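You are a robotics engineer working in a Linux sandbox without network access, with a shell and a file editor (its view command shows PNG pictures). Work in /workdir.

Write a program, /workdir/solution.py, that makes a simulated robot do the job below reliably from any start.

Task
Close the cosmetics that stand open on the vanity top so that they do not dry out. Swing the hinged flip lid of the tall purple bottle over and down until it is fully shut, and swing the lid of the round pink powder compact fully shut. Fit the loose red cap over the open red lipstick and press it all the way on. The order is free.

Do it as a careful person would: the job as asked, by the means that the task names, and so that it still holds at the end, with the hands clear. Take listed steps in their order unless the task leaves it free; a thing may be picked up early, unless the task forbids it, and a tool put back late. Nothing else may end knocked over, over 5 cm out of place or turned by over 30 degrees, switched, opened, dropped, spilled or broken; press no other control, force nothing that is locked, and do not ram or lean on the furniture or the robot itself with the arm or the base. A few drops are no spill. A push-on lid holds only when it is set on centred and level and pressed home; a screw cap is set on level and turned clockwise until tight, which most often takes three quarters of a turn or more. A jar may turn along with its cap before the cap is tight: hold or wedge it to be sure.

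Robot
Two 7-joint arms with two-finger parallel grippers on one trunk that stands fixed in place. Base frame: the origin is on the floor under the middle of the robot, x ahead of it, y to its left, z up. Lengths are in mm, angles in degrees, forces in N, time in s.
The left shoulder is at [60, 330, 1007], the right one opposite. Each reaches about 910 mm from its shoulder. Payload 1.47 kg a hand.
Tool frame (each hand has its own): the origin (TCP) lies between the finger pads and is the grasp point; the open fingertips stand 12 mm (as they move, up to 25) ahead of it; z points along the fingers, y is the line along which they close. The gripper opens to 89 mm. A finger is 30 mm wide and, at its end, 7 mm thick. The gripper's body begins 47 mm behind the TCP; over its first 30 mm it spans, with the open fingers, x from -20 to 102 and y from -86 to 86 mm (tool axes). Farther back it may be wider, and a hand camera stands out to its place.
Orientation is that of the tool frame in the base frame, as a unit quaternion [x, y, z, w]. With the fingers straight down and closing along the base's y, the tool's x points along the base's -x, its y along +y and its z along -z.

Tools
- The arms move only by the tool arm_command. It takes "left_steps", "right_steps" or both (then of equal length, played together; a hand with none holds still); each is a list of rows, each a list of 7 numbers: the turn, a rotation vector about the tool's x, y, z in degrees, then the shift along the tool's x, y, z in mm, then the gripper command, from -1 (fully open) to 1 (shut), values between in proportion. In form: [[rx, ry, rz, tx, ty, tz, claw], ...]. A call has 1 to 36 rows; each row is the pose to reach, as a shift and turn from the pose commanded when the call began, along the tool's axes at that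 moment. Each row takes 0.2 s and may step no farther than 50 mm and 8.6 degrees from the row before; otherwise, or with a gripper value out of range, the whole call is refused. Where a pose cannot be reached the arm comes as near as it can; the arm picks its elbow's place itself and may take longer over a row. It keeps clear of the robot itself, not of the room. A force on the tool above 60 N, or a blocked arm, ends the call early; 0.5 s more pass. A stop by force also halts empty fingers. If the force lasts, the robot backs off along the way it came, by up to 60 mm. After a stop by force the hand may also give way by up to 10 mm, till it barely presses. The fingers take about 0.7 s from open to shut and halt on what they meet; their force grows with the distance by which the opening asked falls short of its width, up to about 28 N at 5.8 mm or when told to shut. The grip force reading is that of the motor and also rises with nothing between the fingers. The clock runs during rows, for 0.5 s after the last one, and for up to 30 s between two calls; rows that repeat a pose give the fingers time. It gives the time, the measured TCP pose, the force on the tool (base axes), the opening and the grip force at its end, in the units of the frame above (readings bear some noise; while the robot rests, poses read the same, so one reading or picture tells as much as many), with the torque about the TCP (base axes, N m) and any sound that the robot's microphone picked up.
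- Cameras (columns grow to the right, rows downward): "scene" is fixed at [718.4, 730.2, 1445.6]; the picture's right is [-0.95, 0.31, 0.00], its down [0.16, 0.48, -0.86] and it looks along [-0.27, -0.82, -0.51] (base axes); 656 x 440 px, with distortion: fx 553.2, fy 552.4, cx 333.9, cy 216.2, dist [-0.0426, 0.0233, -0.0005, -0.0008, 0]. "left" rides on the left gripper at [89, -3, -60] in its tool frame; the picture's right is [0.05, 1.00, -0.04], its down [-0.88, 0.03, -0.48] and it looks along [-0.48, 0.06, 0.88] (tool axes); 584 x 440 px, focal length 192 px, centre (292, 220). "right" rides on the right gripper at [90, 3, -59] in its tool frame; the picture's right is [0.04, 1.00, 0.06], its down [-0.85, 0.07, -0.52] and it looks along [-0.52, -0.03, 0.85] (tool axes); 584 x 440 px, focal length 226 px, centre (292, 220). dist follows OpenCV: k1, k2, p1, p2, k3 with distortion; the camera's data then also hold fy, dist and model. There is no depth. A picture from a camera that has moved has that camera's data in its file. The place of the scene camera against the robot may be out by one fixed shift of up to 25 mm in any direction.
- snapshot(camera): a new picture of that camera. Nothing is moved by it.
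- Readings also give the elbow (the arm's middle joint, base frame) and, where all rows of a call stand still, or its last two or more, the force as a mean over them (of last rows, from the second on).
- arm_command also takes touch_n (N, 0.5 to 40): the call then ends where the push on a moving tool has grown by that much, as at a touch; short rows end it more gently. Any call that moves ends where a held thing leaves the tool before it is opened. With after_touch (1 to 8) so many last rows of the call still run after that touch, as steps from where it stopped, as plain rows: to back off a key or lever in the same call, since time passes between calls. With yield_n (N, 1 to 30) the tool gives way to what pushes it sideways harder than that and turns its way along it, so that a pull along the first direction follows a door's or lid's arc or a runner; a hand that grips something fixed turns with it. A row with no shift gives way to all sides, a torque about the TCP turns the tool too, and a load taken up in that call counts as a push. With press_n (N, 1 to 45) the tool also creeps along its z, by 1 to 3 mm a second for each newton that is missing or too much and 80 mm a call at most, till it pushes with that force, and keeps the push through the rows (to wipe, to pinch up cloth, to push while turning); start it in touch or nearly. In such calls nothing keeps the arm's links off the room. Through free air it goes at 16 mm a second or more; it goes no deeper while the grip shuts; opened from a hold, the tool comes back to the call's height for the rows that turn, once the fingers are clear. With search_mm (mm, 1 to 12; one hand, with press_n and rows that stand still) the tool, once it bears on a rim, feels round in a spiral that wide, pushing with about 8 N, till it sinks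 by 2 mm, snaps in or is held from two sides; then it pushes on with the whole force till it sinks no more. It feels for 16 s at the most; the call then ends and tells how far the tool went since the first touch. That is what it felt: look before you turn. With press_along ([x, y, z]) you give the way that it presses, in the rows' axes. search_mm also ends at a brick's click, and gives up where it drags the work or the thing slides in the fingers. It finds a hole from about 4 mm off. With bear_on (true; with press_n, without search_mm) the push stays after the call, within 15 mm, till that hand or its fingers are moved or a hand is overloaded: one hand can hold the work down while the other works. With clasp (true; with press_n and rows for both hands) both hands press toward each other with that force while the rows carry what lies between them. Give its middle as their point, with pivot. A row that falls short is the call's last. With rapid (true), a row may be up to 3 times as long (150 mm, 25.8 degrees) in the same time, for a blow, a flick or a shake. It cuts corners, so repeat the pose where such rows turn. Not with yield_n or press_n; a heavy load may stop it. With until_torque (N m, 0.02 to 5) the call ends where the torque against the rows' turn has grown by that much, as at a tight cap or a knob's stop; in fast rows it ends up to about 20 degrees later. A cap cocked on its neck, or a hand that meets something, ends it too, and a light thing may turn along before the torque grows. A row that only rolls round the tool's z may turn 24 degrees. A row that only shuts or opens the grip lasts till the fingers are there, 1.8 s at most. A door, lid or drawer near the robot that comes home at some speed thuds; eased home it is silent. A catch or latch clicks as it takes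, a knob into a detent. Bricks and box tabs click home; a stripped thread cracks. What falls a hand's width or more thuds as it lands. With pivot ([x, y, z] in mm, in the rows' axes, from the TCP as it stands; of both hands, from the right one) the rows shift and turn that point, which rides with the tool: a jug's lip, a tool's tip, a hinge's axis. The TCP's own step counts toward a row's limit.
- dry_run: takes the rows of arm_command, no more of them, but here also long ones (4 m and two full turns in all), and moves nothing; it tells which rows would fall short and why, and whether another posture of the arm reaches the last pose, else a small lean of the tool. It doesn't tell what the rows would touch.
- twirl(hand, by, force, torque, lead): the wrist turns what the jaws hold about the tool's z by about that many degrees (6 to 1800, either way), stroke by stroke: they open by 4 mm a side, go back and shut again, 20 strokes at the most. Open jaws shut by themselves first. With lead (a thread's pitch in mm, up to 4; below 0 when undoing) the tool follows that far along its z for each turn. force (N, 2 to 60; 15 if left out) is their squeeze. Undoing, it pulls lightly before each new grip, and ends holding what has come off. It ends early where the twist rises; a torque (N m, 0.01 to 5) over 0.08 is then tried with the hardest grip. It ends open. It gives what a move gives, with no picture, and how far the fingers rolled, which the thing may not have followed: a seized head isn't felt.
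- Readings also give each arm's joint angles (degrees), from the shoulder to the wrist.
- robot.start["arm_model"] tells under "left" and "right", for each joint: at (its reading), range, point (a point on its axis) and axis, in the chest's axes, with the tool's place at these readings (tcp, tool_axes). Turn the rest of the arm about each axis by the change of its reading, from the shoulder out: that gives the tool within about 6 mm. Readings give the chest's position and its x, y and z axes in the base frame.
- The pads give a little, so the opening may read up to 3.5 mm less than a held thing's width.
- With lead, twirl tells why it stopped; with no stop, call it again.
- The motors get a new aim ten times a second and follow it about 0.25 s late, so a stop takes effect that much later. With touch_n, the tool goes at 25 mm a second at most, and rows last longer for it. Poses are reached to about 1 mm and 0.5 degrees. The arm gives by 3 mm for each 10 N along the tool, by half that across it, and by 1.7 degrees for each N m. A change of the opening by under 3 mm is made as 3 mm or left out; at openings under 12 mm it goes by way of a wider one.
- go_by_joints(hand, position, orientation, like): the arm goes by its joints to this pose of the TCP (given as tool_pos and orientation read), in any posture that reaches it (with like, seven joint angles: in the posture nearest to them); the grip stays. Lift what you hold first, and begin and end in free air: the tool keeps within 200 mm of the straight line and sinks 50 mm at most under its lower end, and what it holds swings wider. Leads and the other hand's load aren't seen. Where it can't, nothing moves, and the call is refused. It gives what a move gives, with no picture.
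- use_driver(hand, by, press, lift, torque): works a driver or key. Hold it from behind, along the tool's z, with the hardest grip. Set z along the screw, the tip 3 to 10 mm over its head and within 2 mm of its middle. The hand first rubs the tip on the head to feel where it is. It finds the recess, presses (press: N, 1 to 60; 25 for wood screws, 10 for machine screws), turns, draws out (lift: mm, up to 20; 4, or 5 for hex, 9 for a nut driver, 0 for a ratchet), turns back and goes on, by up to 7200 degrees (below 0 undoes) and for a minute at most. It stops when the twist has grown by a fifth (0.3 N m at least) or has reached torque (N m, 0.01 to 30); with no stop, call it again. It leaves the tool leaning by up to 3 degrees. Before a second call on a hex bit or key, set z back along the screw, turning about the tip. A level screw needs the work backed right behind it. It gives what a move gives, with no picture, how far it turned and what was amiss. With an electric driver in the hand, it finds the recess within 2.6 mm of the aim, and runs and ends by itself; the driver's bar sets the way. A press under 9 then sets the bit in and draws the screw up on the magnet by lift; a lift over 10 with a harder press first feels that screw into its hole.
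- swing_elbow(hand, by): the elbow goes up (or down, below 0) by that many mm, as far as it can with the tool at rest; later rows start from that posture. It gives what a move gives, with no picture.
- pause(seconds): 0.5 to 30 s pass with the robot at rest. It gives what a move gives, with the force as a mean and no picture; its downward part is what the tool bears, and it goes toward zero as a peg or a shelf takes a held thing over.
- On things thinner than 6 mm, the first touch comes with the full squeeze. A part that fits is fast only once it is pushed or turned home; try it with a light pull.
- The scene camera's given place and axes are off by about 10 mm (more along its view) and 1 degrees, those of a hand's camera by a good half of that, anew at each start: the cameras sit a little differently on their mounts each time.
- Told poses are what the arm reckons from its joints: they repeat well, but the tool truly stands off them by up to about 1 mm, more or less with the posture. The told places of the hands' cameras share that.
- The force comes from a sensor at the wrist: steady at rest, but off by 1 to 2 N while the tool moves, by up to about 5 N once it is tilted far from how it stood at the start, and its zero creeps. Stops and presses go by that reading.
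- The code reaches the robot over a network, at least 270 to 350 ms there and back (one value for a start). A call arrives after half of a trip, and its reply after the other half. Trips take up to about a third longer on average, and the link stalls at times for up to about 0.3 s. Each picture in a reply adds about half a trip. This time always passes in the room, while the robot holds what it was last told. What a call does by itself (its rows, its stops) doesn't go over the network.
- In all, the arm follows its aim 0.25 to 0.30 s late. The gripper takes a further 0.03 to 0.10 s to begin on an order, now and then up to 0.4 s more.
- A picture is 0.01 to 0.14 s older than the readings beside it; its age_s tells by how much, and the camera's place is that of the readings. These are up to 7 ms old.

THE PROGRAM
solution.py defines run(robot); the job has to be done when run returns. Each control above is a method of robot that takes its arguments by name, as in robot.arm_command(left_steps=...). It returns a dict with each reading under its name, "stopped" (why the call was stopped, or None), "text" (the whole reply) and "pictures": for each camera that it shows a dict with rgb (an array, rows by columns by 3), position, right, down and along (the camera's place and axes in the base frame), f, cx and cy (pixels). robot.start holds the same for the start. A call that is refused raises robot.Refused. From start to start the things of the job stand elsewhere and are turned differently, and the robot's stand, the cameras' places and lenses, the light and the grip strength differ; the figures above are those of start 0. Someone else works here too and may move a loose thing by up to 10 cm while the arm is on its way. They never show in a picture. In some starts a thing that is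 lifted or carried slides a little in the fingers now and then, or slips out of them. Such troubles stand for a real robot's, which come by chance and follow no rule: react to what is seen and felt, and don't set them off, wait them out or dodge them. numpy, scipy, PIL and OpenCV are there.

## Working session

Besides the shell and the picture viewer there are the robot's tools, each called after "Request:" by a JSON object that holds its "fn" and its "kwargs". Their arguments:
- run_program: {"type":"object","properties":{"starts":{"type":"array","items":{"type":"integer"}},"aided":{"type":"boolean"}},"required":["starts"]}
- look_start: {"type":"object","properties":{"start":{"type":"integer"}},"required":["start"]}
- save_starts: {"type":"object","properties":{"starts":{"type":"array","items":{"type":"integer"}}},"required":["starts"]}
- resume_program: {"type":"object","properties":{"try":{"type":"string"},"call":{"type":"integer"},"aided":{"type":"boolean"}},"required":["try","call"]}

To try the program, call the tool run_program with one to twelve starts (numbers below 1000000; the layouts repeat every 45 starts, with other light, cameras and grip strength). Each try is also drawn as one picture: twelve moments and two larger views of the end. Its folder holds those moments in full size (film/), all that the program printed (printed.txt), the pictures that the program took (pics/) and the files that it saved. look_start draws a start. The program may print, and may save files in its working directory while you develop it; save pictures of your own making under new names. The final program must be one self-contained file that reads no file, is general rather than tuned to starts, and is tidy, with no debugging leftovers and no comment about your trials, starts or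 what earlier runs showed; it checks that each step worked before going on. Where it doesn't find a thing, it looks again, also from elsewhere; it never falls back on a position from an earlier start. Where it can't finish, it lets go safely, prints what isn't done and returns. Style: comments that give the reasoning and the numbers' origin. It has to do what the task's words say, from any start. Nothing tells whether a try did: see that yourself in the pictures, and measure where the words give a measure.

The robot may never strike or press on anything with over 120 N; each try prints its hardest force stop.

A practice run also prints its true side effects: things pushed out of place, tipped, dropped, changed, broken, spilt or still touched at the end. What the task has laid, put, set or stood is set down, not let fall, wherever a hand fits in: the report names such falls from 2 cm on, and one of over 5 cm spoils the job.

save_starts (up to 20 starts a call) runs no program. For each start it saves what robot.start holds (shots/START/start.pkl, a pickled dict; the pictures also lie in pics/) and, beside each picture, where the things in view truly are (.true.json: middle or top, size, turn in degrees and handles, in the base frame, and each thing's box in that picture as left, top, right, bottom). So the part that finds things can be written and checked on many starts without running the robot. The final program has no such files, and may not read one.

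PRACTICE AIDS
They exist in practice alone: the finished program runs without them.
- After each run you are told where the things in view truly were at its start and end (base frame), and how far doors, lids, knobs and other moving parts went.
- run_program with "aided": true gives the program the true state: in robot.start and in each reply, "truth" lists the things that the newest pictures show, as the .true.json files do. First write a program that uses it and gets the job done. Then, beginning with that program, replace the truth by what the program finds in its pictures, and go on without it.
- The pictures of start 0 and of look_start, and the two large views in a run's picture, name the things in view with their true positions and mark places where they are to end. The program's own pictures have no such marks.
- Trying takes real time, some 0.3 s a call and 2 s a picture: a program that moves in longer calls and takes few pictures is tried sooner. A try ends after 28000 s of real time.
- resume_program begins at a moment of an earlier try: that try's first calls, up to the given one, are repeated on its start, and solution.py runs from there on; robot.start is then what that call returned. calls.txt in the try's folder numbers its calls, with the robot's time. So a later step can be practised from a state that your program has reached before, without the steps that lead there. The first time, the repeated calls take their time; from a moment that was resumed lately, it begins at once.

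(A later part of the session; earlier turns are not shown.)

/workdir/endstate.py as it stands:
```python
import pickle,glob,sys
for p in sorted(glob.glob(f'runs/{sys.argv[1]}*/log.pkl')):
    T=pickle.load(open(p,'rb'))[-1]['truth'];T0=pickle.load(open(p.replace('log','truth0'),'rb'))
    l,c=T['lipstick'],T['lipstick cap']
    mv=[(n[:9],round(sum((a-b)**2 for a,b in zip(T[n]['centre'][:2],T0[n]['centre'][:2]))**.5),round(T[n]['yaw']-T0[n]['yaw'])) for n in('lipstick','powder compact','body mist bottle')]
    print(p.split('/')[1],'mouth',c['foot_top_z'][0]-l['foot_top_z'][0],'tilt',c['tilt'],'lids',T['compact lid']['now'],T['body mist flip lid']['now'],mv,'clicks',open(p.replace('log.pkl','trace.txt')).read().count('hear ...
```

Request:
{"fn": "run_program", "kwargs": {"starts": [74,1002,2012,3041,4020,5022,6013,7000,8035,9028], "aided": true}}

```text
start 74: the program ran to its end; ended at 286 s after 188 calls; force stops 0; side effects: none; picture: runs/027_start74/film.png
truly, at the start (base frame, mm): body mist flip lid middle [722.0, 96.0, 1015.0], turned to 124.4 degrees (shut 0.0, open 150.0); compact lid middle [609.0, 196.0, 869.0], turned to 100.0 degrees (shut 0.0, open 120.0); lipstick middle [619.0, -66.0, 858.0], turned 11.0 degrees
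truly, at the end (base frame, mm): body mist flip lid middle [739.0, 71.0, 1007.0], turned to -0.0 degrees (shut 0.0, open 150.0); compact lid middle [630.0, 154.0, 839.0], turned to -0.0 degrees (shut 0.0, open 120.0); lipstick middle [619.0, -68.0, 858.0], turned 13.0 degrees; body mist bottle middle [738.0, 72.0, 914.0], turned 34.0 degrees; powder compact middle [630.0, 154.0, 830.0], turned 26.0 degrees; lipstick cap middle [619.0, -68.0, 875.0], turned 146.0 degrees
truly, parts that move: body mist flip lid turns from 0 (shut) to 150 (open) degrees: 124.4 at the start, -0 to 124.4 on the way, -0 at the end; compact lid turns from 0 (shut) to 120 (open) degrees: 100 at the start, -0 to 100.4 on the way, -0 at the end; face wash pump slides from 0 (shut) to 14 (open) mm: -0 at the start, -0 to -0 on the way, -0 at the end; hand soap pump slides from 0 (shut) to 14 (open) mm: -0 at the start, -0 to -0 on the way, -0 at the end; daily lotion pump slides from 0 (shut) to 14 (open) mm: -0 at the start, -0 to -0 on the way, -0 at the end; far vanity top drawer slides from 0 (shut) to 379 (open) mm: 0 at the start, 0 to 0 on the way, 0 at the end; sink faucet lever turns from 0 (shut) to 30 (open) degrees: -0 at the start, -0 to -0 on the way, -0 at the end; sink drain rod slides from 0 (shut) to 16 (open) mm: -0 at the start, -0 to -0 on the way, -0 at the end
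The compact is closed.
The bottle is closed.
The lipstick is closed.

start 1002: the program ran to its end; ended at 322 s after 202 calls; force stops 0; side effects: none; picture: runs/027_start1002/film.png
truly, at the start (base frame, mm): body mist flip lid middle [475.0, 526.0, 1013.0], turned to 125.1 degrees (shut 0.0, open 150.0); compact lid middle [344.0, 478.0, 868.0], turned to 92.4 degrees (shut 0.0, open 120.0); lipstick middle [538.0, 390.0, 856.0], turned 12.0 degrees; body mist bottle middle [495.0, 505.0, 912.0], turned 43.0 degrees; face wash pump middle [621.0, 636.0, 982.0], slid to -0.0 (shut 0.0, open 14.0); daily lotion pump middle [690.0, 599.0, 1026.0], slid to -0.0 (shut 0.0, open 14.0); powder compact middle [384.0, 481.0, 828.0], turned 94.0 degrees; lipstick cap middle [430.0, 357.0, 845.0], turned -118.0 degrees; hand towel middle [680.0, 415.0, 966.0], its own corners [[754.0, 508.0, 810.0], [574.0, 339.0, 834.0], [611.0, 330.0, 813.0], [790.0, 495.0, 846.0]], 11% lying open; face wash pump bottle middle [629.0, 639.0, 887.0], turned -68.0 degrees
truly, at the end (base frame, mm): body mist flip lid middle [495.0, 505.0, 1005.0], turned to -0.0 degrees (shut 0.0, open 150.0); compact lid middle [384.0, 480.0, 837.0], turned to -0.0 degrees (shut 0.0, open 120.0); lipstick middle [540.0, 390.0, 856.0], turned 12.0 degrees; daily lotion pump middle [690.0, 599.0, 1026.0], slid to -0.0 (shut 0.0, open 14.0); face wash pump middle [621.0, 636.0, 982.0], slid to -0.0 (shut 0.0, open 14.0); body mist bottle middle [495.0, 505.0, 912.0], turned 43.0 degrees; hand towel middle [680.0, 415.0, 966.0], its own corners [[754.0, 508.0, 810.0], [574.0, 339.0, 834.0], [611.0, 330.0, 813.0], [790.0, 495.0, 846.0]], 11% lying open; face wash pump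 bottle middle [629.0, 639.0, 887.0], turned -68.0 degrees; lipstick cap middle [540.0, 390.0, 874.0], turned -66.0 degrees; daily lotion pump bottle middle [698.0, 596.0, 909.0], turned -112.0 degrees; powder compact middle [384.0, 480.0, 828.0], turned 93.0 degrees; hand soap pump bottle middle [675.0, 736.0, 916.0], turned -105.0 degrees
truly, parts that move: body mist flip lid turns from 0 (shut) to 150 (open) degrees: 125.1 at the start, -0 to 125.1 on the way, -0 at the end; compact lid turns from 0 (shut) to 120 (open) degrees: 92.4 at the start, -0 to 92.9 on the way, -0 at the end; face wash pump slides from 0 (shut) to 14 (open) mm: -0 at the start, -0 to -0 on the way, -0 at the end; daily lotion pump slides from 0 (shut) to 14 (open) mm: -0 at the start, -0 to -0 on the way, -0 at the end; hand soap pump slides from 0 (shut) to 14 (open) mm: -0 at the start, -0 to -0 on the way, -0 at the end; sink faucet lever turns from 0 (shut) to 30 (open) degrees: -0 at the start, -0 to -0 on the way, -0 at the end; sink drain rod slides from 0 (shut) to 16 (open) mm: -0 at the start, -0 to -0 on the way, -0 at the end; far vanity top drawer slides from 0 (shut) to 379 (open) mm: 0 at the start, 0 to 0 on the way, 0 at the end
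Setback: the fingers slid before the cap snapped on.
The compact is closed.
The bottle is closed.
The lipstick is closed.

start 2012: the program ran to its end; ended at 306 s after 211 calls; force stops 0; side effects: none; picture: runs/027_start2012/film.png
truly, at the start (base frame, mm): body mist flip lid middle [799.0, -7.0, 1016.0], turned to 130.0 degrees (shut 0.0, open 150.0); compact lid middle [600.0, 122.0, 873.0], turned to 107.0 degrees (shut 0.0, open 120.0); lipstick middle [610.0, -14.0, 860.0], turned 59.0 degrees; lipstick cap middle [537.0, -56.0, 849.0], turned 155.0 degrees
truly, at the end (base frame, mm): body mist flip lid middle [813.0, -35.0, 1009.0], turned to -0.0 degrees (shut 0.0, open 150.0); compact lid middle [620.0, 74.0, 842.0], turned to -0.0 degrees (shut 0.0, open 120.0); lipstick middle [609.0, -14.0, 860.0], turned 58.0 degrees; lipstick cap middle [609.0, -14.0, 877.0], turned 153.0 degrees; powder compact middle [620.0, 74.0, 832.0], turned 22.0 degrees
truly, parts that move: body mist flip lid turns from 0 (shut) to 150 (open) degrees: 130 at the start, -0 to 130 on the way, -0 at the end; compact lid turns from 0 (shut) to 120 (open) degrees: 107 at the start, -0 to 107.1 on the way, -0 at the end; face wash pump slides from 0 (shut) to 14 (open) mm: -0 at the start, -0 to -0 on the way, -0 at the end; daily lotion pump slides from 0 (shut) to 14 (open) mm: -0 at the start, -0 to -0 on the way, -0 at the end; far vanity top drawer slides from 0 (shut) to 379 (open) mm: 0 at the start, 0 to 0 on the way, 0 at the end; sink faucet lever turns from 0 (shut) to 30 (open) degrees: -0 at the start, -0 to -0 on the way, -0 at the end; hand soap pump slides from 0 (shut) to 14 (open) mm: -0 at the start, -0 to -0 on the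 way, -0 at the end; sink drain rod slides from 0 (shut) to 16 (open) mm: -0 at the start, -0 to -0 on the way, -0 at the end
Setback: the compact has moved.
The compact is closed.
The bottle is closed.
The lipstick is closed.

start 3041: the program ran to its end; ended at 252 s after 162 calls; force stops 0; side effects: none; picture: runs/027_start3041/film.png
truly, at the start (base frame, mm): body mist flip lid middle [767.0, 21.0, 1014.0], turned to 130.0 degrees (shut 0.0, open 150.0); compact lid middle [672.0, 45.0, 870.0], turned to 104.8 degrees (shut 0.0, open 120.0); lipstick middle [740.0, -169.0, 859.0], turned 67.0 degrees; lipstick cap middle [582.0, -56.0, 848.0], turned -179.0 degrees; powder compact middle [632.0, 16.0, 831.0], turned -55.0 degrees
truly, at the end (base frame, mm): body mist flip lid middle [774.0, -10.0, 1007.0], turned to -0.0 degrees (shut 0.0, open 150.0); compact lid middle [633.0, 19.0, 840.0], turned to -0.0 degrees (shut 0.0, open 120.0); lipstick middle [741.0, -170.0, 859.0], turned 62.0 degrees
truly, parts that move: body mist flip lid turns from 0 (shut) to 150 (open) degrees: 130 at the start, -0 to 130 on the way, -0 at the end; compact lid turns from 0 (shut) to 120 (open) degrees: 104.8 at the start, 0 to 105.2 on the way, -0 at the end; face wash pump slides from 0 (shut) to 14 (open) mm: -0 at the start, -0 to -0 on the way, -0 at the end; hand soap pump slides from 0 (shut) to 14 (open) mm: -0 at the start, -0 to -0 on the way, -0 at the end; far vanity top drawer slides from 0 (shut) to 379 (open) mm: 0 at the start, 0 to 0 on the way, 0 at the end; sink faucet lever turns from 0 (shut) to 30 (open) degrees: -0 at the start, -0 to -0 on the way, -0 at the end; daily lotion pump slides from 0 (shut) to 14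 (open) mm: -0 at the start, -0 to -0 on the way, -0 at the end; sink drain rod slides from 0 (shut) to 16 (open) mm: -0 at the start, -0 to -0 on the way, -0 at the end
The compact is closed.
The bottle is closed.
The lipstick is closed.

start 4020: the program ran to its end; ended at 275 s after 186 calls; force stops 0; side effects: none; picture: runs/027_start4020/film.png
truly, at the start (base frame, mm): body mist flip lid middle [749.0, 79.0, 1018.0], turned to 125.3 degrees (shut 0.0, open 150.0); compact lid middle [626.0, 146.0, 872.0], turned to 107.8 degrees (shut 0.0, open 120.0); lipstick middle [659.0, 156.0, 861.0], turned -82.0 degrees; lipstick cap middle [529.0, 64.0, 850.0], turned -166.0 degrees; hand towel middle [773.0, -112.0, 971.0], its own corners [[889.0, -90.0, 815.0], [642.0, -102.0, 839.0], [665.0, -133.0, 818.0], [909.0, -123.0, 851.0]], 11% lying open
truly, at the end (base frame, mm): body mist flip lid middle [732.0, 55.0, 1010.0], turned to -0.0 degrees (shut 0.0, open 150.0); compact lid middle [606.0, 96.0, 843.0], turned to -0.0 degrees (shut 0.0, open 120.0); lipstick middle [659.0, 157.0, 861.0], turned -85.0 degrees; lipstick cap middle [659.0, 157.0, 879.0], turned -168.0 degrees; body mist bottle middle [732.0, 55.0, 917.0], turned -36.0 degrees; powder compact middle [606.0, 96.0, 833.0], turned -24.0 degrees; face wash pump middle [832.0, 146.0, 986.0], slid to -0.0 (shut 0.0, open 14.0)
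truly, parts that move: body mist flip lid turns from 0 (shut) to 150 (open) degrees: 125.3 at the start, -0 to 125.3 on the way, -0 at the end; compact lid turns from 0 (shut) to 120 (open) degrees: 107.8 at the start, -0 to 107.8 on the way, -0 at the end; face wash pump slides from 0 (shut) to 14 (open) mm: -0 at the start, -0 to -0 on the way, -0 at the end; hand soap pump slides from 0 (shut) to 14 (open) mm: -0 at the start, -0 to -0 on the way, -0 at the end; far vanity top drawer slides from 0 (shut) to 379 (open) mm: 0 at the start, 0 to 0 on the way, 0 at the end; sink faucet lever turns from 0 (shut) to 30 (open) degrees: -0 at the start, -0 to -0 on the way, -0 at the end; daily lotion pump slides from 0 (shut) to 14 (open) mm: -0 at the start, -0 to -0 on the way, -0 at the end; sink drain rod slides from 0 (shut) to 16 (open) mm: -0 at the start, -0 to -0 on the way, -0 at the end
The compact is closed.
The bottle is closed.
The lipstick is closed.

start 5022: the program ran to its end; ended at 242 s after 166 calls; force stops 0; side effects: none; picture: runs/027_start5022/film.png
truly, at the start (base frame, mm): body mist flip lid middle [803.0, 20.0, 1008.0], turned to 139.3 degrees (shut 0.0, open 150.0); compact lid middle [593.0, 137.0, 871.0], turned to 92.6 degrees (shut 0.0, open 120.0); lipstick middle [600.0, -23.0, 855.0], turned 97.0 degrees
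truly, at the end (base frame, mm): body mist flip lid middle [780.0, -4.0, 1003.0], turned to -0.0 degrees (shut 0.0, open 150.0); compact lid middle [605.0, 94.0, 837.0], turned to -0.0 degrees (shut 0.0, open 120.0); lipstick middle [600.0, -23.0, 855.0], turned 97.0 degrees; lipstick cap middle [600.0, -23.0, 872.0], turned 158.0 degrees; powder compact middle [605.0, 94.0, 827.0], turned 18.0 degrees
truly, parts that move: body mist flip lid turns from 0 (shut) to 150 (open) degrees: 139.3 at the start, -0 to 139.3 on the way, -0 at the end; compact lid turns from 0 (shut) to 120 (open) degrees: 92.6 at the start, -0 to 92.6 on the way, -0 at the end; face wash pump slides from 0 (shut) to 14 (open) mm: -0 at the start, -0 to -0 on the way, -0 at the end; daily lotion pump slides from 0 (shut) to 14 (open) mm: -0 at the start, -0 to -0 on the way, -0 at the end; hand soap pump slides from 0 (shut) to 14 (open) mm: -0 at the start, -0 to -0 on the way, -0 at the end; far vanity top drawer slides from 0 (shut) to 379 (open) mm: 0 at the start, 0 to 0 on the way, 0 at the end; sink faucet lever turns from 0 (shut) to 30 (open) degrees: -0 at the start, -0 to -0 on the way, -0 at the end; sink drain rod slides from 0 (shut) to 16 (open) mm: -0 at the start, -0 to -0 on the way, -0 at the end
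The compact is closed.
The bottle is closed.
The lipstick is closed.

start 6013: the program ran to its end; ended at 252 s after 170 calls; force stops 0; side effects: none; picture: runs/027_start6013/film.png
truly, at the start (base frame, mm): body mist flip lid middle [685.0, -45.0, 1013.0], turned to 141.9 degrees (shut 0.0, open 150.0); compact lid middle [565.0, 81.0, 872.0], turned to 108.4 degrees (shut 0.0, open 120.0); lipstick middle [689.0, 60.0, 860.0], turned -147.0 degrees; lipstick cap middle [554.0, -52.0, 849.0], turned 163.0 degrees
truly, at the end (base frame, mm): body mist flip lid middle [711.0, -66.0, 1009.0], turned to -0.0 degrees (shut 0.0, open 150.0); compact lid middle [588.0, 30.0, 842.0], turned to -0.0 degrees (shut 0.0, open 120.0); lipstick middle [689.0, 61.0, 860.0], turned -146.0 degrees; lipstick cap middle [689.0, 61.0, 878.0], turned 178.0 degrees; powder compact middle [588.0, 30.0, 832.0], turned 23.0 degrees; face wash pump middle [851.0, 56.0, 986.0], slid to -0.0 (shut 0.0, open 14.0)
truly, parts that move: body mist flip lid turns from 0 (shut) to 150 (open) degrees: 141.9 at the start, -0 to 141.9 on the way, -0 at the end; compact lid turns from 0 (shut) to 120 (open) degrees: 108.4 at the start, -0 to 108.7 on the way, -0 at the end; sink faucet lever turns from 0 (shut) to 30 (open) degrees: -0 at the start, -0 to -0 on the way, -0 at the end; face wash pump slides from 0 (shut) to 14 (open) mm: -0 at the start, -0 to -0 on the way, -0 at the end; hand soap pump slides from 0 (shut) to 14 (open) mm: -0 at the start, -0 to -0 on the way, -0 at the end; far vanity top drawer slides from 0 (shut) to 379 (open) mm: 0 at the start, 0 to 0 on the way, 0 at the end; daily lotion pump slides from 0 (shut) to 14 (open) mm: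 -0 at the start, -0 to -0 on the way, -0 at the end; sink drain rod slides from 0 (shut) to 16 (open) mm: -0 at the start, -0 to -0 on the way, -0 at the end
The compact is closed.
The bottle is closed.
The lipstick is closed.

start 7000: the program ran to its end; ended at 238 s after 163 calls; force stops 0; side effects: none; picture: runs/027_start7000/film.png
truly, at the start (base frame, mm): body mist flip lid middle [781.0, 127.0, 1015.0], turned to 123.9 degrees (shut 0.0, open 150.0); compact lid middle [588.0, 223.0, 866.0], turned to 104.5 degrees (shut 0.0, open 120.0); lipstick middle [698.0, 189.0, 857.0], turned -171.0 degrees; powder compact middle [617.0, 187.0, 829.0], turned 39.0 degrees
truly, at the end (base frame, mm): body mist flip lid middle [782.0, 97.0, 1006.0], turned to -0.0 degrees (shut 0.0, open 150.0); compact lid middle [615.0, 186.0, 838.0], turned to -0.0 degrees (shut 0.0, open 120.0); lipstick middle [698.0, 189.0, 857.0], turned -170.0 degrees; lipstick cap middle [698.0, 189.0, 875.0], turned 165.0 degrees; face wash pump middle [871.0, 240.0, 983.0], slid to -0.0 (shut 0.0, open 14.0)
truly, parts that move: body mist flip lid turns from 0 (shut) to 150 (open) degrees: 123.9 at the start, -0 to 123.9 on the way, -0 at the end; compact lid turns from 0 (shut) to 120 (open) degrees: 104.5 at the start, -0 to 105.4 on the way, -0 at the end; face wash pump slides from 0 (shut) to 14 (open) mm: -0 at the start, -0 to -0 on the way, -0 at the end; sink faucet lever turns from 0 (shut) to 30 (open) degrees: -0 at the start, -0 to -0 on the way, -0 at the end; hand soap pump slides from 0 (shut) to 14 (open) mm: -0 at the start, -0 to -0 on the way, -0 at the end; daily lotion pump slides from 0 (shut) to 14 (open) mm: -0 at the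 start, -0 to -0 on the way, -0 at the end; far vanity top drawer slides from 0 (shut) to 379 (open) mm: 0 at the start, 0 to 0 on the way, 0 at the end; sink drain rod slides from 0 (shut) to 16 (open) mm: -0 at the start, -0 to -0 on the way, -0 at the end
The compact is closed.
The bottle is closed.
The lipstick is closed.

start 8035: the program ran to its end; ended at 269 s after 181 calls; force stops 0; side effects: none; picture: runs/027_start8035/film.png
truly, at the start (base frame, mm): body mist flip lid middle [781.0, 127.0, 1015.0], turned to 123.9 degrees (shut 0.0, open 150.0); compact lid middle [588.0, 223.0, 866.0], turned to 104.5 degrees (shut 0.0, open 120.0); lipstick middle [698.0, 189.0, 857.0], turned -171.0 degrees; lipstick cap middle [606.0, 61.0, 846.0], turned 151.0 degrees
truly, at the end (base frame, mm): body mist flip lid middle [781.0, 99.0, 1006.0], turned to -0.0 degrees (shut 0.0, open 150.0); compact lid middle [617.0, 188.0, 838.0], turned to -0.0 degrees (shut 0.0, open 120.0); lipstick middle [698.0, 189.0, 857.0], turned -170.0 degrees; lipstick cap middle [698.0, 189.0, 875.0], turned 146.0 degrees; powder compact middle [617.0, 188.0, 829.0], turned 39.0 degrees; body mist bottle middle [781.0, 99.0, 913.0], turned 1.0 degrees
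truly, parts that move: body mist flip lid turns from 0 (shut) to 150 (open) degrees: 123.9 at the start, -0 to 123.9 on the way, -0 at the end; compact lid turns from 0 (shut) to 120 (open) degrees: 104.5 at the start, -0 to 105.3 on the way, -0 at the end; face wash pump slides from 0 (shut) to 14 (open) mm: -0 at the start, -0 to -0 on the way, -0 at the end; hand soap pump slides from 0 (shut) to 14 (open) mm: -0 at the start, -0 to -0 on the way, -0 at the end; daily lotion pump slides from 0 (shut) to 14 (open) mm: -0 at the start, -0 to -0 on the way, -0 at the end; sink faucet lever turns from 0 (shut) to 30 (open) degrees: -0 at the start, -0 to -0 on the way, -0 at the end; far vanity top drawer slides from 0 (shut) to 379 (open) mm: 0 at the start, 0 to 0 on the way, 0 at the end; sink drain rod slides from 0 (shut) to 16 (open) mm: -0 at the start, -0 to -0 on the way, -0 at the end
The compact is closed.
The bottle is closed.
The lipstick is closed.

start 9028: the program ran to its end; ended at 325 s after 221 calls; force stops 0; side effects: none; picture: runs/027_start9028/film.png
truly, at the start (base frame, mm): body mist flip lid middle [685.0, -45.0, 1013.0], turned to 141.9 degrees (shut 0.0, open 150.0); compact lid middle [565.0, 81.0, 872.0], turned to 108.4 degrees (shut 0.0, open 120.0); lipstick middle [689.0, 60.0, 860.0], turned -147.0 degrees; lipstick cap middle [554.0, -52.0, 849.0], turned 163.0 degrees
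truly, at the end (base frame, mm): body mist flip lid middle [711.0, -66.0, 1009.0], turned to -0.0 degrees (shut 0.0, open 150.0); compact lid middle [586.0, 33.0, 842.0], turned to -0.0 degrees (shut 0.0, open 120.0); lipstick middle [689.0, 61.0, 860.0], turned -147.0 degrees; lipstick cap middle [689.0, 61.0, 878.0], turned -176.0 degrees; powder compact middle [586.0, 33.0, 832.0], turned 23.0 degrees; body mist bottle middle [710.0, -65.0, 916.0], turned 54.0 degrees
truly, parts that move: body mist flip lid turns from 0 (shut) to 150 (open) degrees: 141.9 at the start, -0 to 141.9 on the way, -0 at the end; compact lid turns from 0 (shut) to 120 (open) degrees: 108.4 at the start, 0 to 108.7 on the way, -0 at the end; face wash pump slides from 0 (shut) to 14 (open) mm: -0 at the start, -0 to -0 on the way, -0 at the end; hand soap pump slides from 0 (shut) to 14 (open) mm: -0 at the start, -0 to -0 on the way, -0 at the end; sink faucet lever turns from 0 (shut) to 30 (open) degrees: -0 at the start, -0 to -0 on the way, -0 at the end; far vanity top drawer slides from 0 (shut) to 379 (open) mm: 0 at the start, 0 to 0 on the way, 0 at the end; daily lotion pump slides from 0 (shut) to 14 (open) mm: -0 at the start, -0 to -0 on the way, -0 at the end; sink drain rod slides from 0 (shut) to 16 (open) mm: -0 at the start, -0 to -0 on the way, -0 at the end
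Setback: the cap has slid in the fingers.
The compact is closed.
The bottle is closed.
The lipstick is closed.
```

```bash
cd /workdir && cat build.sh && python3 endstate.py 027 2>&1 | head -30 && ls runs | tail -15 && grep -n -i -B6 -A6 "moved" runs/027_start2012/trace.txt | cut -c1-220 | head -60
```

```text
cd /workdir; cat src/*.py > solution.py; for f in "$@"; do cat dev/$f.py >> solution.py; done; python3 -c "import solution"
027_start1002 mouth 29.0 tilt 0 lids -0.0 -0.0 [('lipstick', 2, 0), ('powder co', 1, -1), ('body mist', 0, 0)] clicks 3
027_start2012 mouth 28.0 tilt 0 lids -0.0 -0.0 [('lipstick', 1, -1), ('powder co', 1, 0), ('body mist', 0, 0)] clicks 3
027_start3041 mouth 28.0 tilt 0 lids -0.0 -0.0 [('lipstick', 1, -5), ('powder co', 3, 0), ('body mist', 0, 0)] clicks 3
027_start4020 mouth 29.0 tilt 0 lids -0.0 -0.0 [('lipstick', 1, -3), ('powder co', 3, 0), ('body mist', 0, 0)] clicks 3
027_start5022 mouth 28.0 tilt 0 lids -0.0 -0.0 [('lipstick', 0, 0), ('powder co', 2, 1), ('body mist', 0, 0)] clicks 3
027_start6013 mouth 29.0 tilt 0 lids -0.0 -0.0 [('lipstick', 1, 1), ('powder co', 4, 0), ('body mist', 0, 0)] clicks 3
027_start7000 mouth 29.0 tilt 0 lids -0.0 -0.0 [('lipstick', 0, 1), ('powder co', 2, 0), ('body mist', 0, 0)] clicks 3
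027_start74 mouth 28.0 tilt 0 lids -0.0 -0.0 [('lipstick', 2, 2), ('powder co', 2, 0), ('body mist', 0, 0)] clicks 3
027_start8035 mouth 29.0 tilt 0 lids -0.0 -0.0 [('lipstick', 0, 1), ('powder co', 1, 0), ('body mist', 2, 0)] clicks 3
027_start9028 mouth 29.0 tilt 0 lids -0.0 -0.0 [('lipstick', 1, 0), ('powder co', 0, 0), ('body mist', 1, 1)] clicks 3
025_start120
025_start94
026_start46
026_start74
026_start94
027_start1002
027_start2012
027_start3041
027_start4020
027_start5022
027_start6013
027_start7000
027_start74
027_start8035
027_start9028
20-  fit inspect compact [6, 7, 8] q0.78 [617.9  73.5 820.  350.6  -2.    2.7] d [-0.2 -0.2 -5.2] err [  -2.1    0.5   -7.  -121.4 -109.    -2.9]
21- plans swing_by_pinch [3.4 3.8 3.9] 22 joints [-0.01, -0.05, 0.02, -0.02, -0.01]
22-47 mv 68.1 [532.9, 111.9, 921.3] h8 t52 F [0.4, -0.4, -0.1] w 0.0 q [47, 0, -16, 136, -92, 30, -37]    
23- chose swing_by_pinch 0 3.4 50 h8 t52 [ 47   0 -16 137 -93  30 -38] cpu 0.1
24-48 mv 69.5 [532.9, 111.7, 921.2] h8 t52 F [0.2, -0.4, 0.0] w 29.9 q [47, 0, -16, 136, -92, 30, -38]    
25-  fit confirm compact [9] q0.85 [622.2  74.7 825.2 112.1 107.1   3.4] d [4.1 1.  0. ] err [ 2.2  1.7 -1.8  0.1  0.1 -2.1]
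26:PRINT Setback: the compact has moved.
27-52 mv 74.2 [532.1, 111.5, 1128.0] h8 t52 F [0.4, -0.6, 0.1] w 29.9 q [52, -18, -15, 125, -59, 45, -79]    
28-53 mv 76.8 [464.6, 91.7, 1247.8] h-30 t39 F [0.1, -0.6, 0.1] w 29.9 q [30, -26, 0, 113, 0, 53, 0]    
29-54 mv 78.1 [464.7, 91.4, 1247.4] h-30 t39 F [0.0, -0.5, -0.2] w 0.0 q [30, -26, 0, 113, 0, 53, 0]    
30-56 mv 80.8 [532.5, 79.2, 1074.9] h-25 t34 F [0.0, -0.4, -0.1] w 0.0 q [26, -12, 1, 127, -2, 30, 4]    
31-60 mv 85.8 [722.6, 178.3, 1074.5] h-65 t35 F [0.2, -0.3, 0.1] w 0.0 q [12, 27, -12, 71, 40, 68, -74]    
32-64 mv 90.7 [644.2, 12.5, 1101.2] h-25 t25 F [-0.1, -0.3, 0.1] w 0.0 q [44, 19, -19, 80, 6, 56, -1]    
```

```bash
cd /workdir && wc -l src/*.py
```

```text
  134 src/a_geometry.py
  569 src/b_vision.py
  213 src/c_motion.py
  286 src/d_worker.py
  475 src/e_job.py
 1677 total
```

```bash
cd /workdir && cut -c1-200 runs/027_start2012/trace.txt | grep -n -E "fit|PRINT|chose" | head -40
```

```text
17:  fit inspect compact [6, 7, 8] q0.78 [618.   73.7 825.2 112.1 107.1   3.4] d [-1.4  1.9 -2.6] err [-2.   0.7 -1.8  0.1  0.1 -2.1]
18:  fit inspect compact [6, 7, 8] q0.78 [618.   73.7 825.1 112.1 107.1   3.4] d [ 0.  0. -0.] err [-2.   0.7 -1.9  0.1  0.1 -2.1]
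19:  fit inspect compact [6, 7, 8] q0.81 [617.9  73.3 819.6  26.7  -2.    3.2] d [-0.2 -0.4 -5.5] err [  -2.1    0.3   -7.4  -85.3 -109.    -2.4]
20:  fit inspect compact [6, 7, 8] q0.78 [617.9  73.5 820.  350.6  -2.    2.7] d [-0.2 -0.2 -5.2] err [  -2.1    0.5   -7.  -121.4 -109.    -2.9]
23: chose swing_by_pinch 0 3.4 50 h8 t52 [ 47   0 -16 137 -93  30 -38] cpu 0.1
25:  fit confirm compact [9] q0.85 [622.2  74.7 825.2 112.1 107.1   3.4] d [4.1 1.  0. ] err [ 2.2  1.7 -1.8  0.1  0.1 -2.1]
26:PRINT Setback: the compact has moved.
37:  fit inspect compact [13, 14, 15] q0.82 [619.3  73.4 826.4 112.1 107.2   4. ] d [ 0.3  0.3 -0. ] err [-0.7  0.4 -0.6  0.1  0.2 -1.6]
38:  fit inspect compact [13, 14, 15] q0.82 [619.3  73.4 826.4 112.1 107.2   4. ] d [-0.  0. -0.] err [-0.7  0.4 -0.6  0.1  0.2 -1.6]
39:  fit inspect compact [13, 14, 15] q0.79 [619.1  73.  821.1  40.1  -2.    3.7] d [-0.2 -0.4 -5.4] err [  -0.9    0.    -5.9  -71.9 -109.    -1.8]
40:  fit inspect compact [13, 14, 15] q0.80 [619.2  73.4 820.7 340.9  -1.7   3.5] d [-0.1 -0.1 -5.7] err [  -0.8    0.4   -6.3 -131.1 -108.7   -2.1]
43: chose swing_by_pinch 0 3.5 50 h8 t52 [ 47   0 -16 137 -93  30 -38] cpu 0.1
65: chose push_shut 2 1.4  h-9 t15 [ 42  19 -20  99   4  49  12] cpu 0.9
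79: chose look_from 0 4.3  h-45 t45 [ -6  34  29  71  12  40 -39] cpu 0.0
80:  fit inspect bottle [18, 19, 20] q0.81 [812.9 -34.1 827.1 117.  129.5  -0.5] d [ 0.4 -0.   0.5] err [-0.1 -0.1  0.1  0.  -0.5 -0.5]
81:  fit inspect bottle [18, 19, 20] q0.81 [812.9 -34.1 826.8 117.  129.5  -0.3] d [ 0.  -0.  -0.2] err [-0.1 -0.1 -0.2  0.  -0.5 -0.3]
82:  fit inspect bottle [18, 19, 20] q0.81 [812.9 -34.1 826.8 117.1 129.5  -0.3] d [ 0.  -0.  -0.2] err [-0.1 -0.1 -0.2  0.1 -0.5 -0.3]
85: chose push_shut 0 2.7  h4 t65 [ 69  44 -59  89 -15   8  57] cpu 0.1
86:  fit confirm bottle [21] q0.96 [813.3 -34.4 827.1 117.  129.5  -0.5] d [ 0.4 -0.2  0. ] err [ 0.3 -0.4  0.1  0.  -0.5 -0.5]
101:  fit inspect lipstick [22, 23] q0.88 [609.1 -13.4 827.4  -4.8  -0.    0.2] d [ 0.1 -0.2 -0.3] err [-0.9  0.6  0.4 -4.8 -0.   0.2]
102:  fit inspect lipstick [22, 23] q0.88 [609.1 -13.4 827.3  -3.5   0.    0.4] d [ 0.  -0.  -0.1] err [-0.9  0.6  0.3 -3.5  0.   0.4]
103: plans fitting_plans [1. 1. 1.] 287 joints [-0.03, -0.04, -0.01, -0.02, -0.01]
106:  fit inspect cap [24, 25] q1.00 [536.4 -55.8 826.7  -2.1   0.    0.1] d [-0.  -0.8 -0.8] err [-0.6  0.2 -0.3 -2.1  0.   0.1]
107:  fit inspect cap [24, 25] q1.00 [536.4 -55.8 826.7  -0.7   0.    0.2] d [-0.  0. -0.] err [-0.6  0.2 -0.3 -0.7  0.   0.2]
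110: chose take_cap 0 3.0  h-31 t10 [  9  27  37  99 -23  51  23] cpu 0.2
112:  fit confirm cap [26] q1.00 [536.7 -55.2 826.7  -2.1   0.    0.1] d [0.4 0.6 0. ] err [-0.3  0.8 -0.3 -2.1  0.   0.1]
113:  fit take_cap cap [24, 25, 26] q1.00 [536.5 -55.6 826.8  -2.1   0.    0.1] d [0.1 0.2 0. ] err [-0.5  0.4 -0.2 -2.1  0.   0.1]
117: plans fit_cap [1. 1. 1.] 26 joints [-0.03, -0.04, -0.01, -0.02, -0.01]
119: chose fit_cap 0 1.0  h-32 t10 [ -2  22  39 100 -17  54  11] cpu 0.0
121:  fit confirm lipstick [28] q0.86 [608.8 -13.2 827.4  -4.8  -0.    0.2] d [-0.3  0.1 -0. ] err [-1.2  0.8  0.4 -4.8 -0.   0.2]
148:PRINT The compact is closed.
149:PRINT The bottle is closed.
150:PRINT The lipstick is closed.
```

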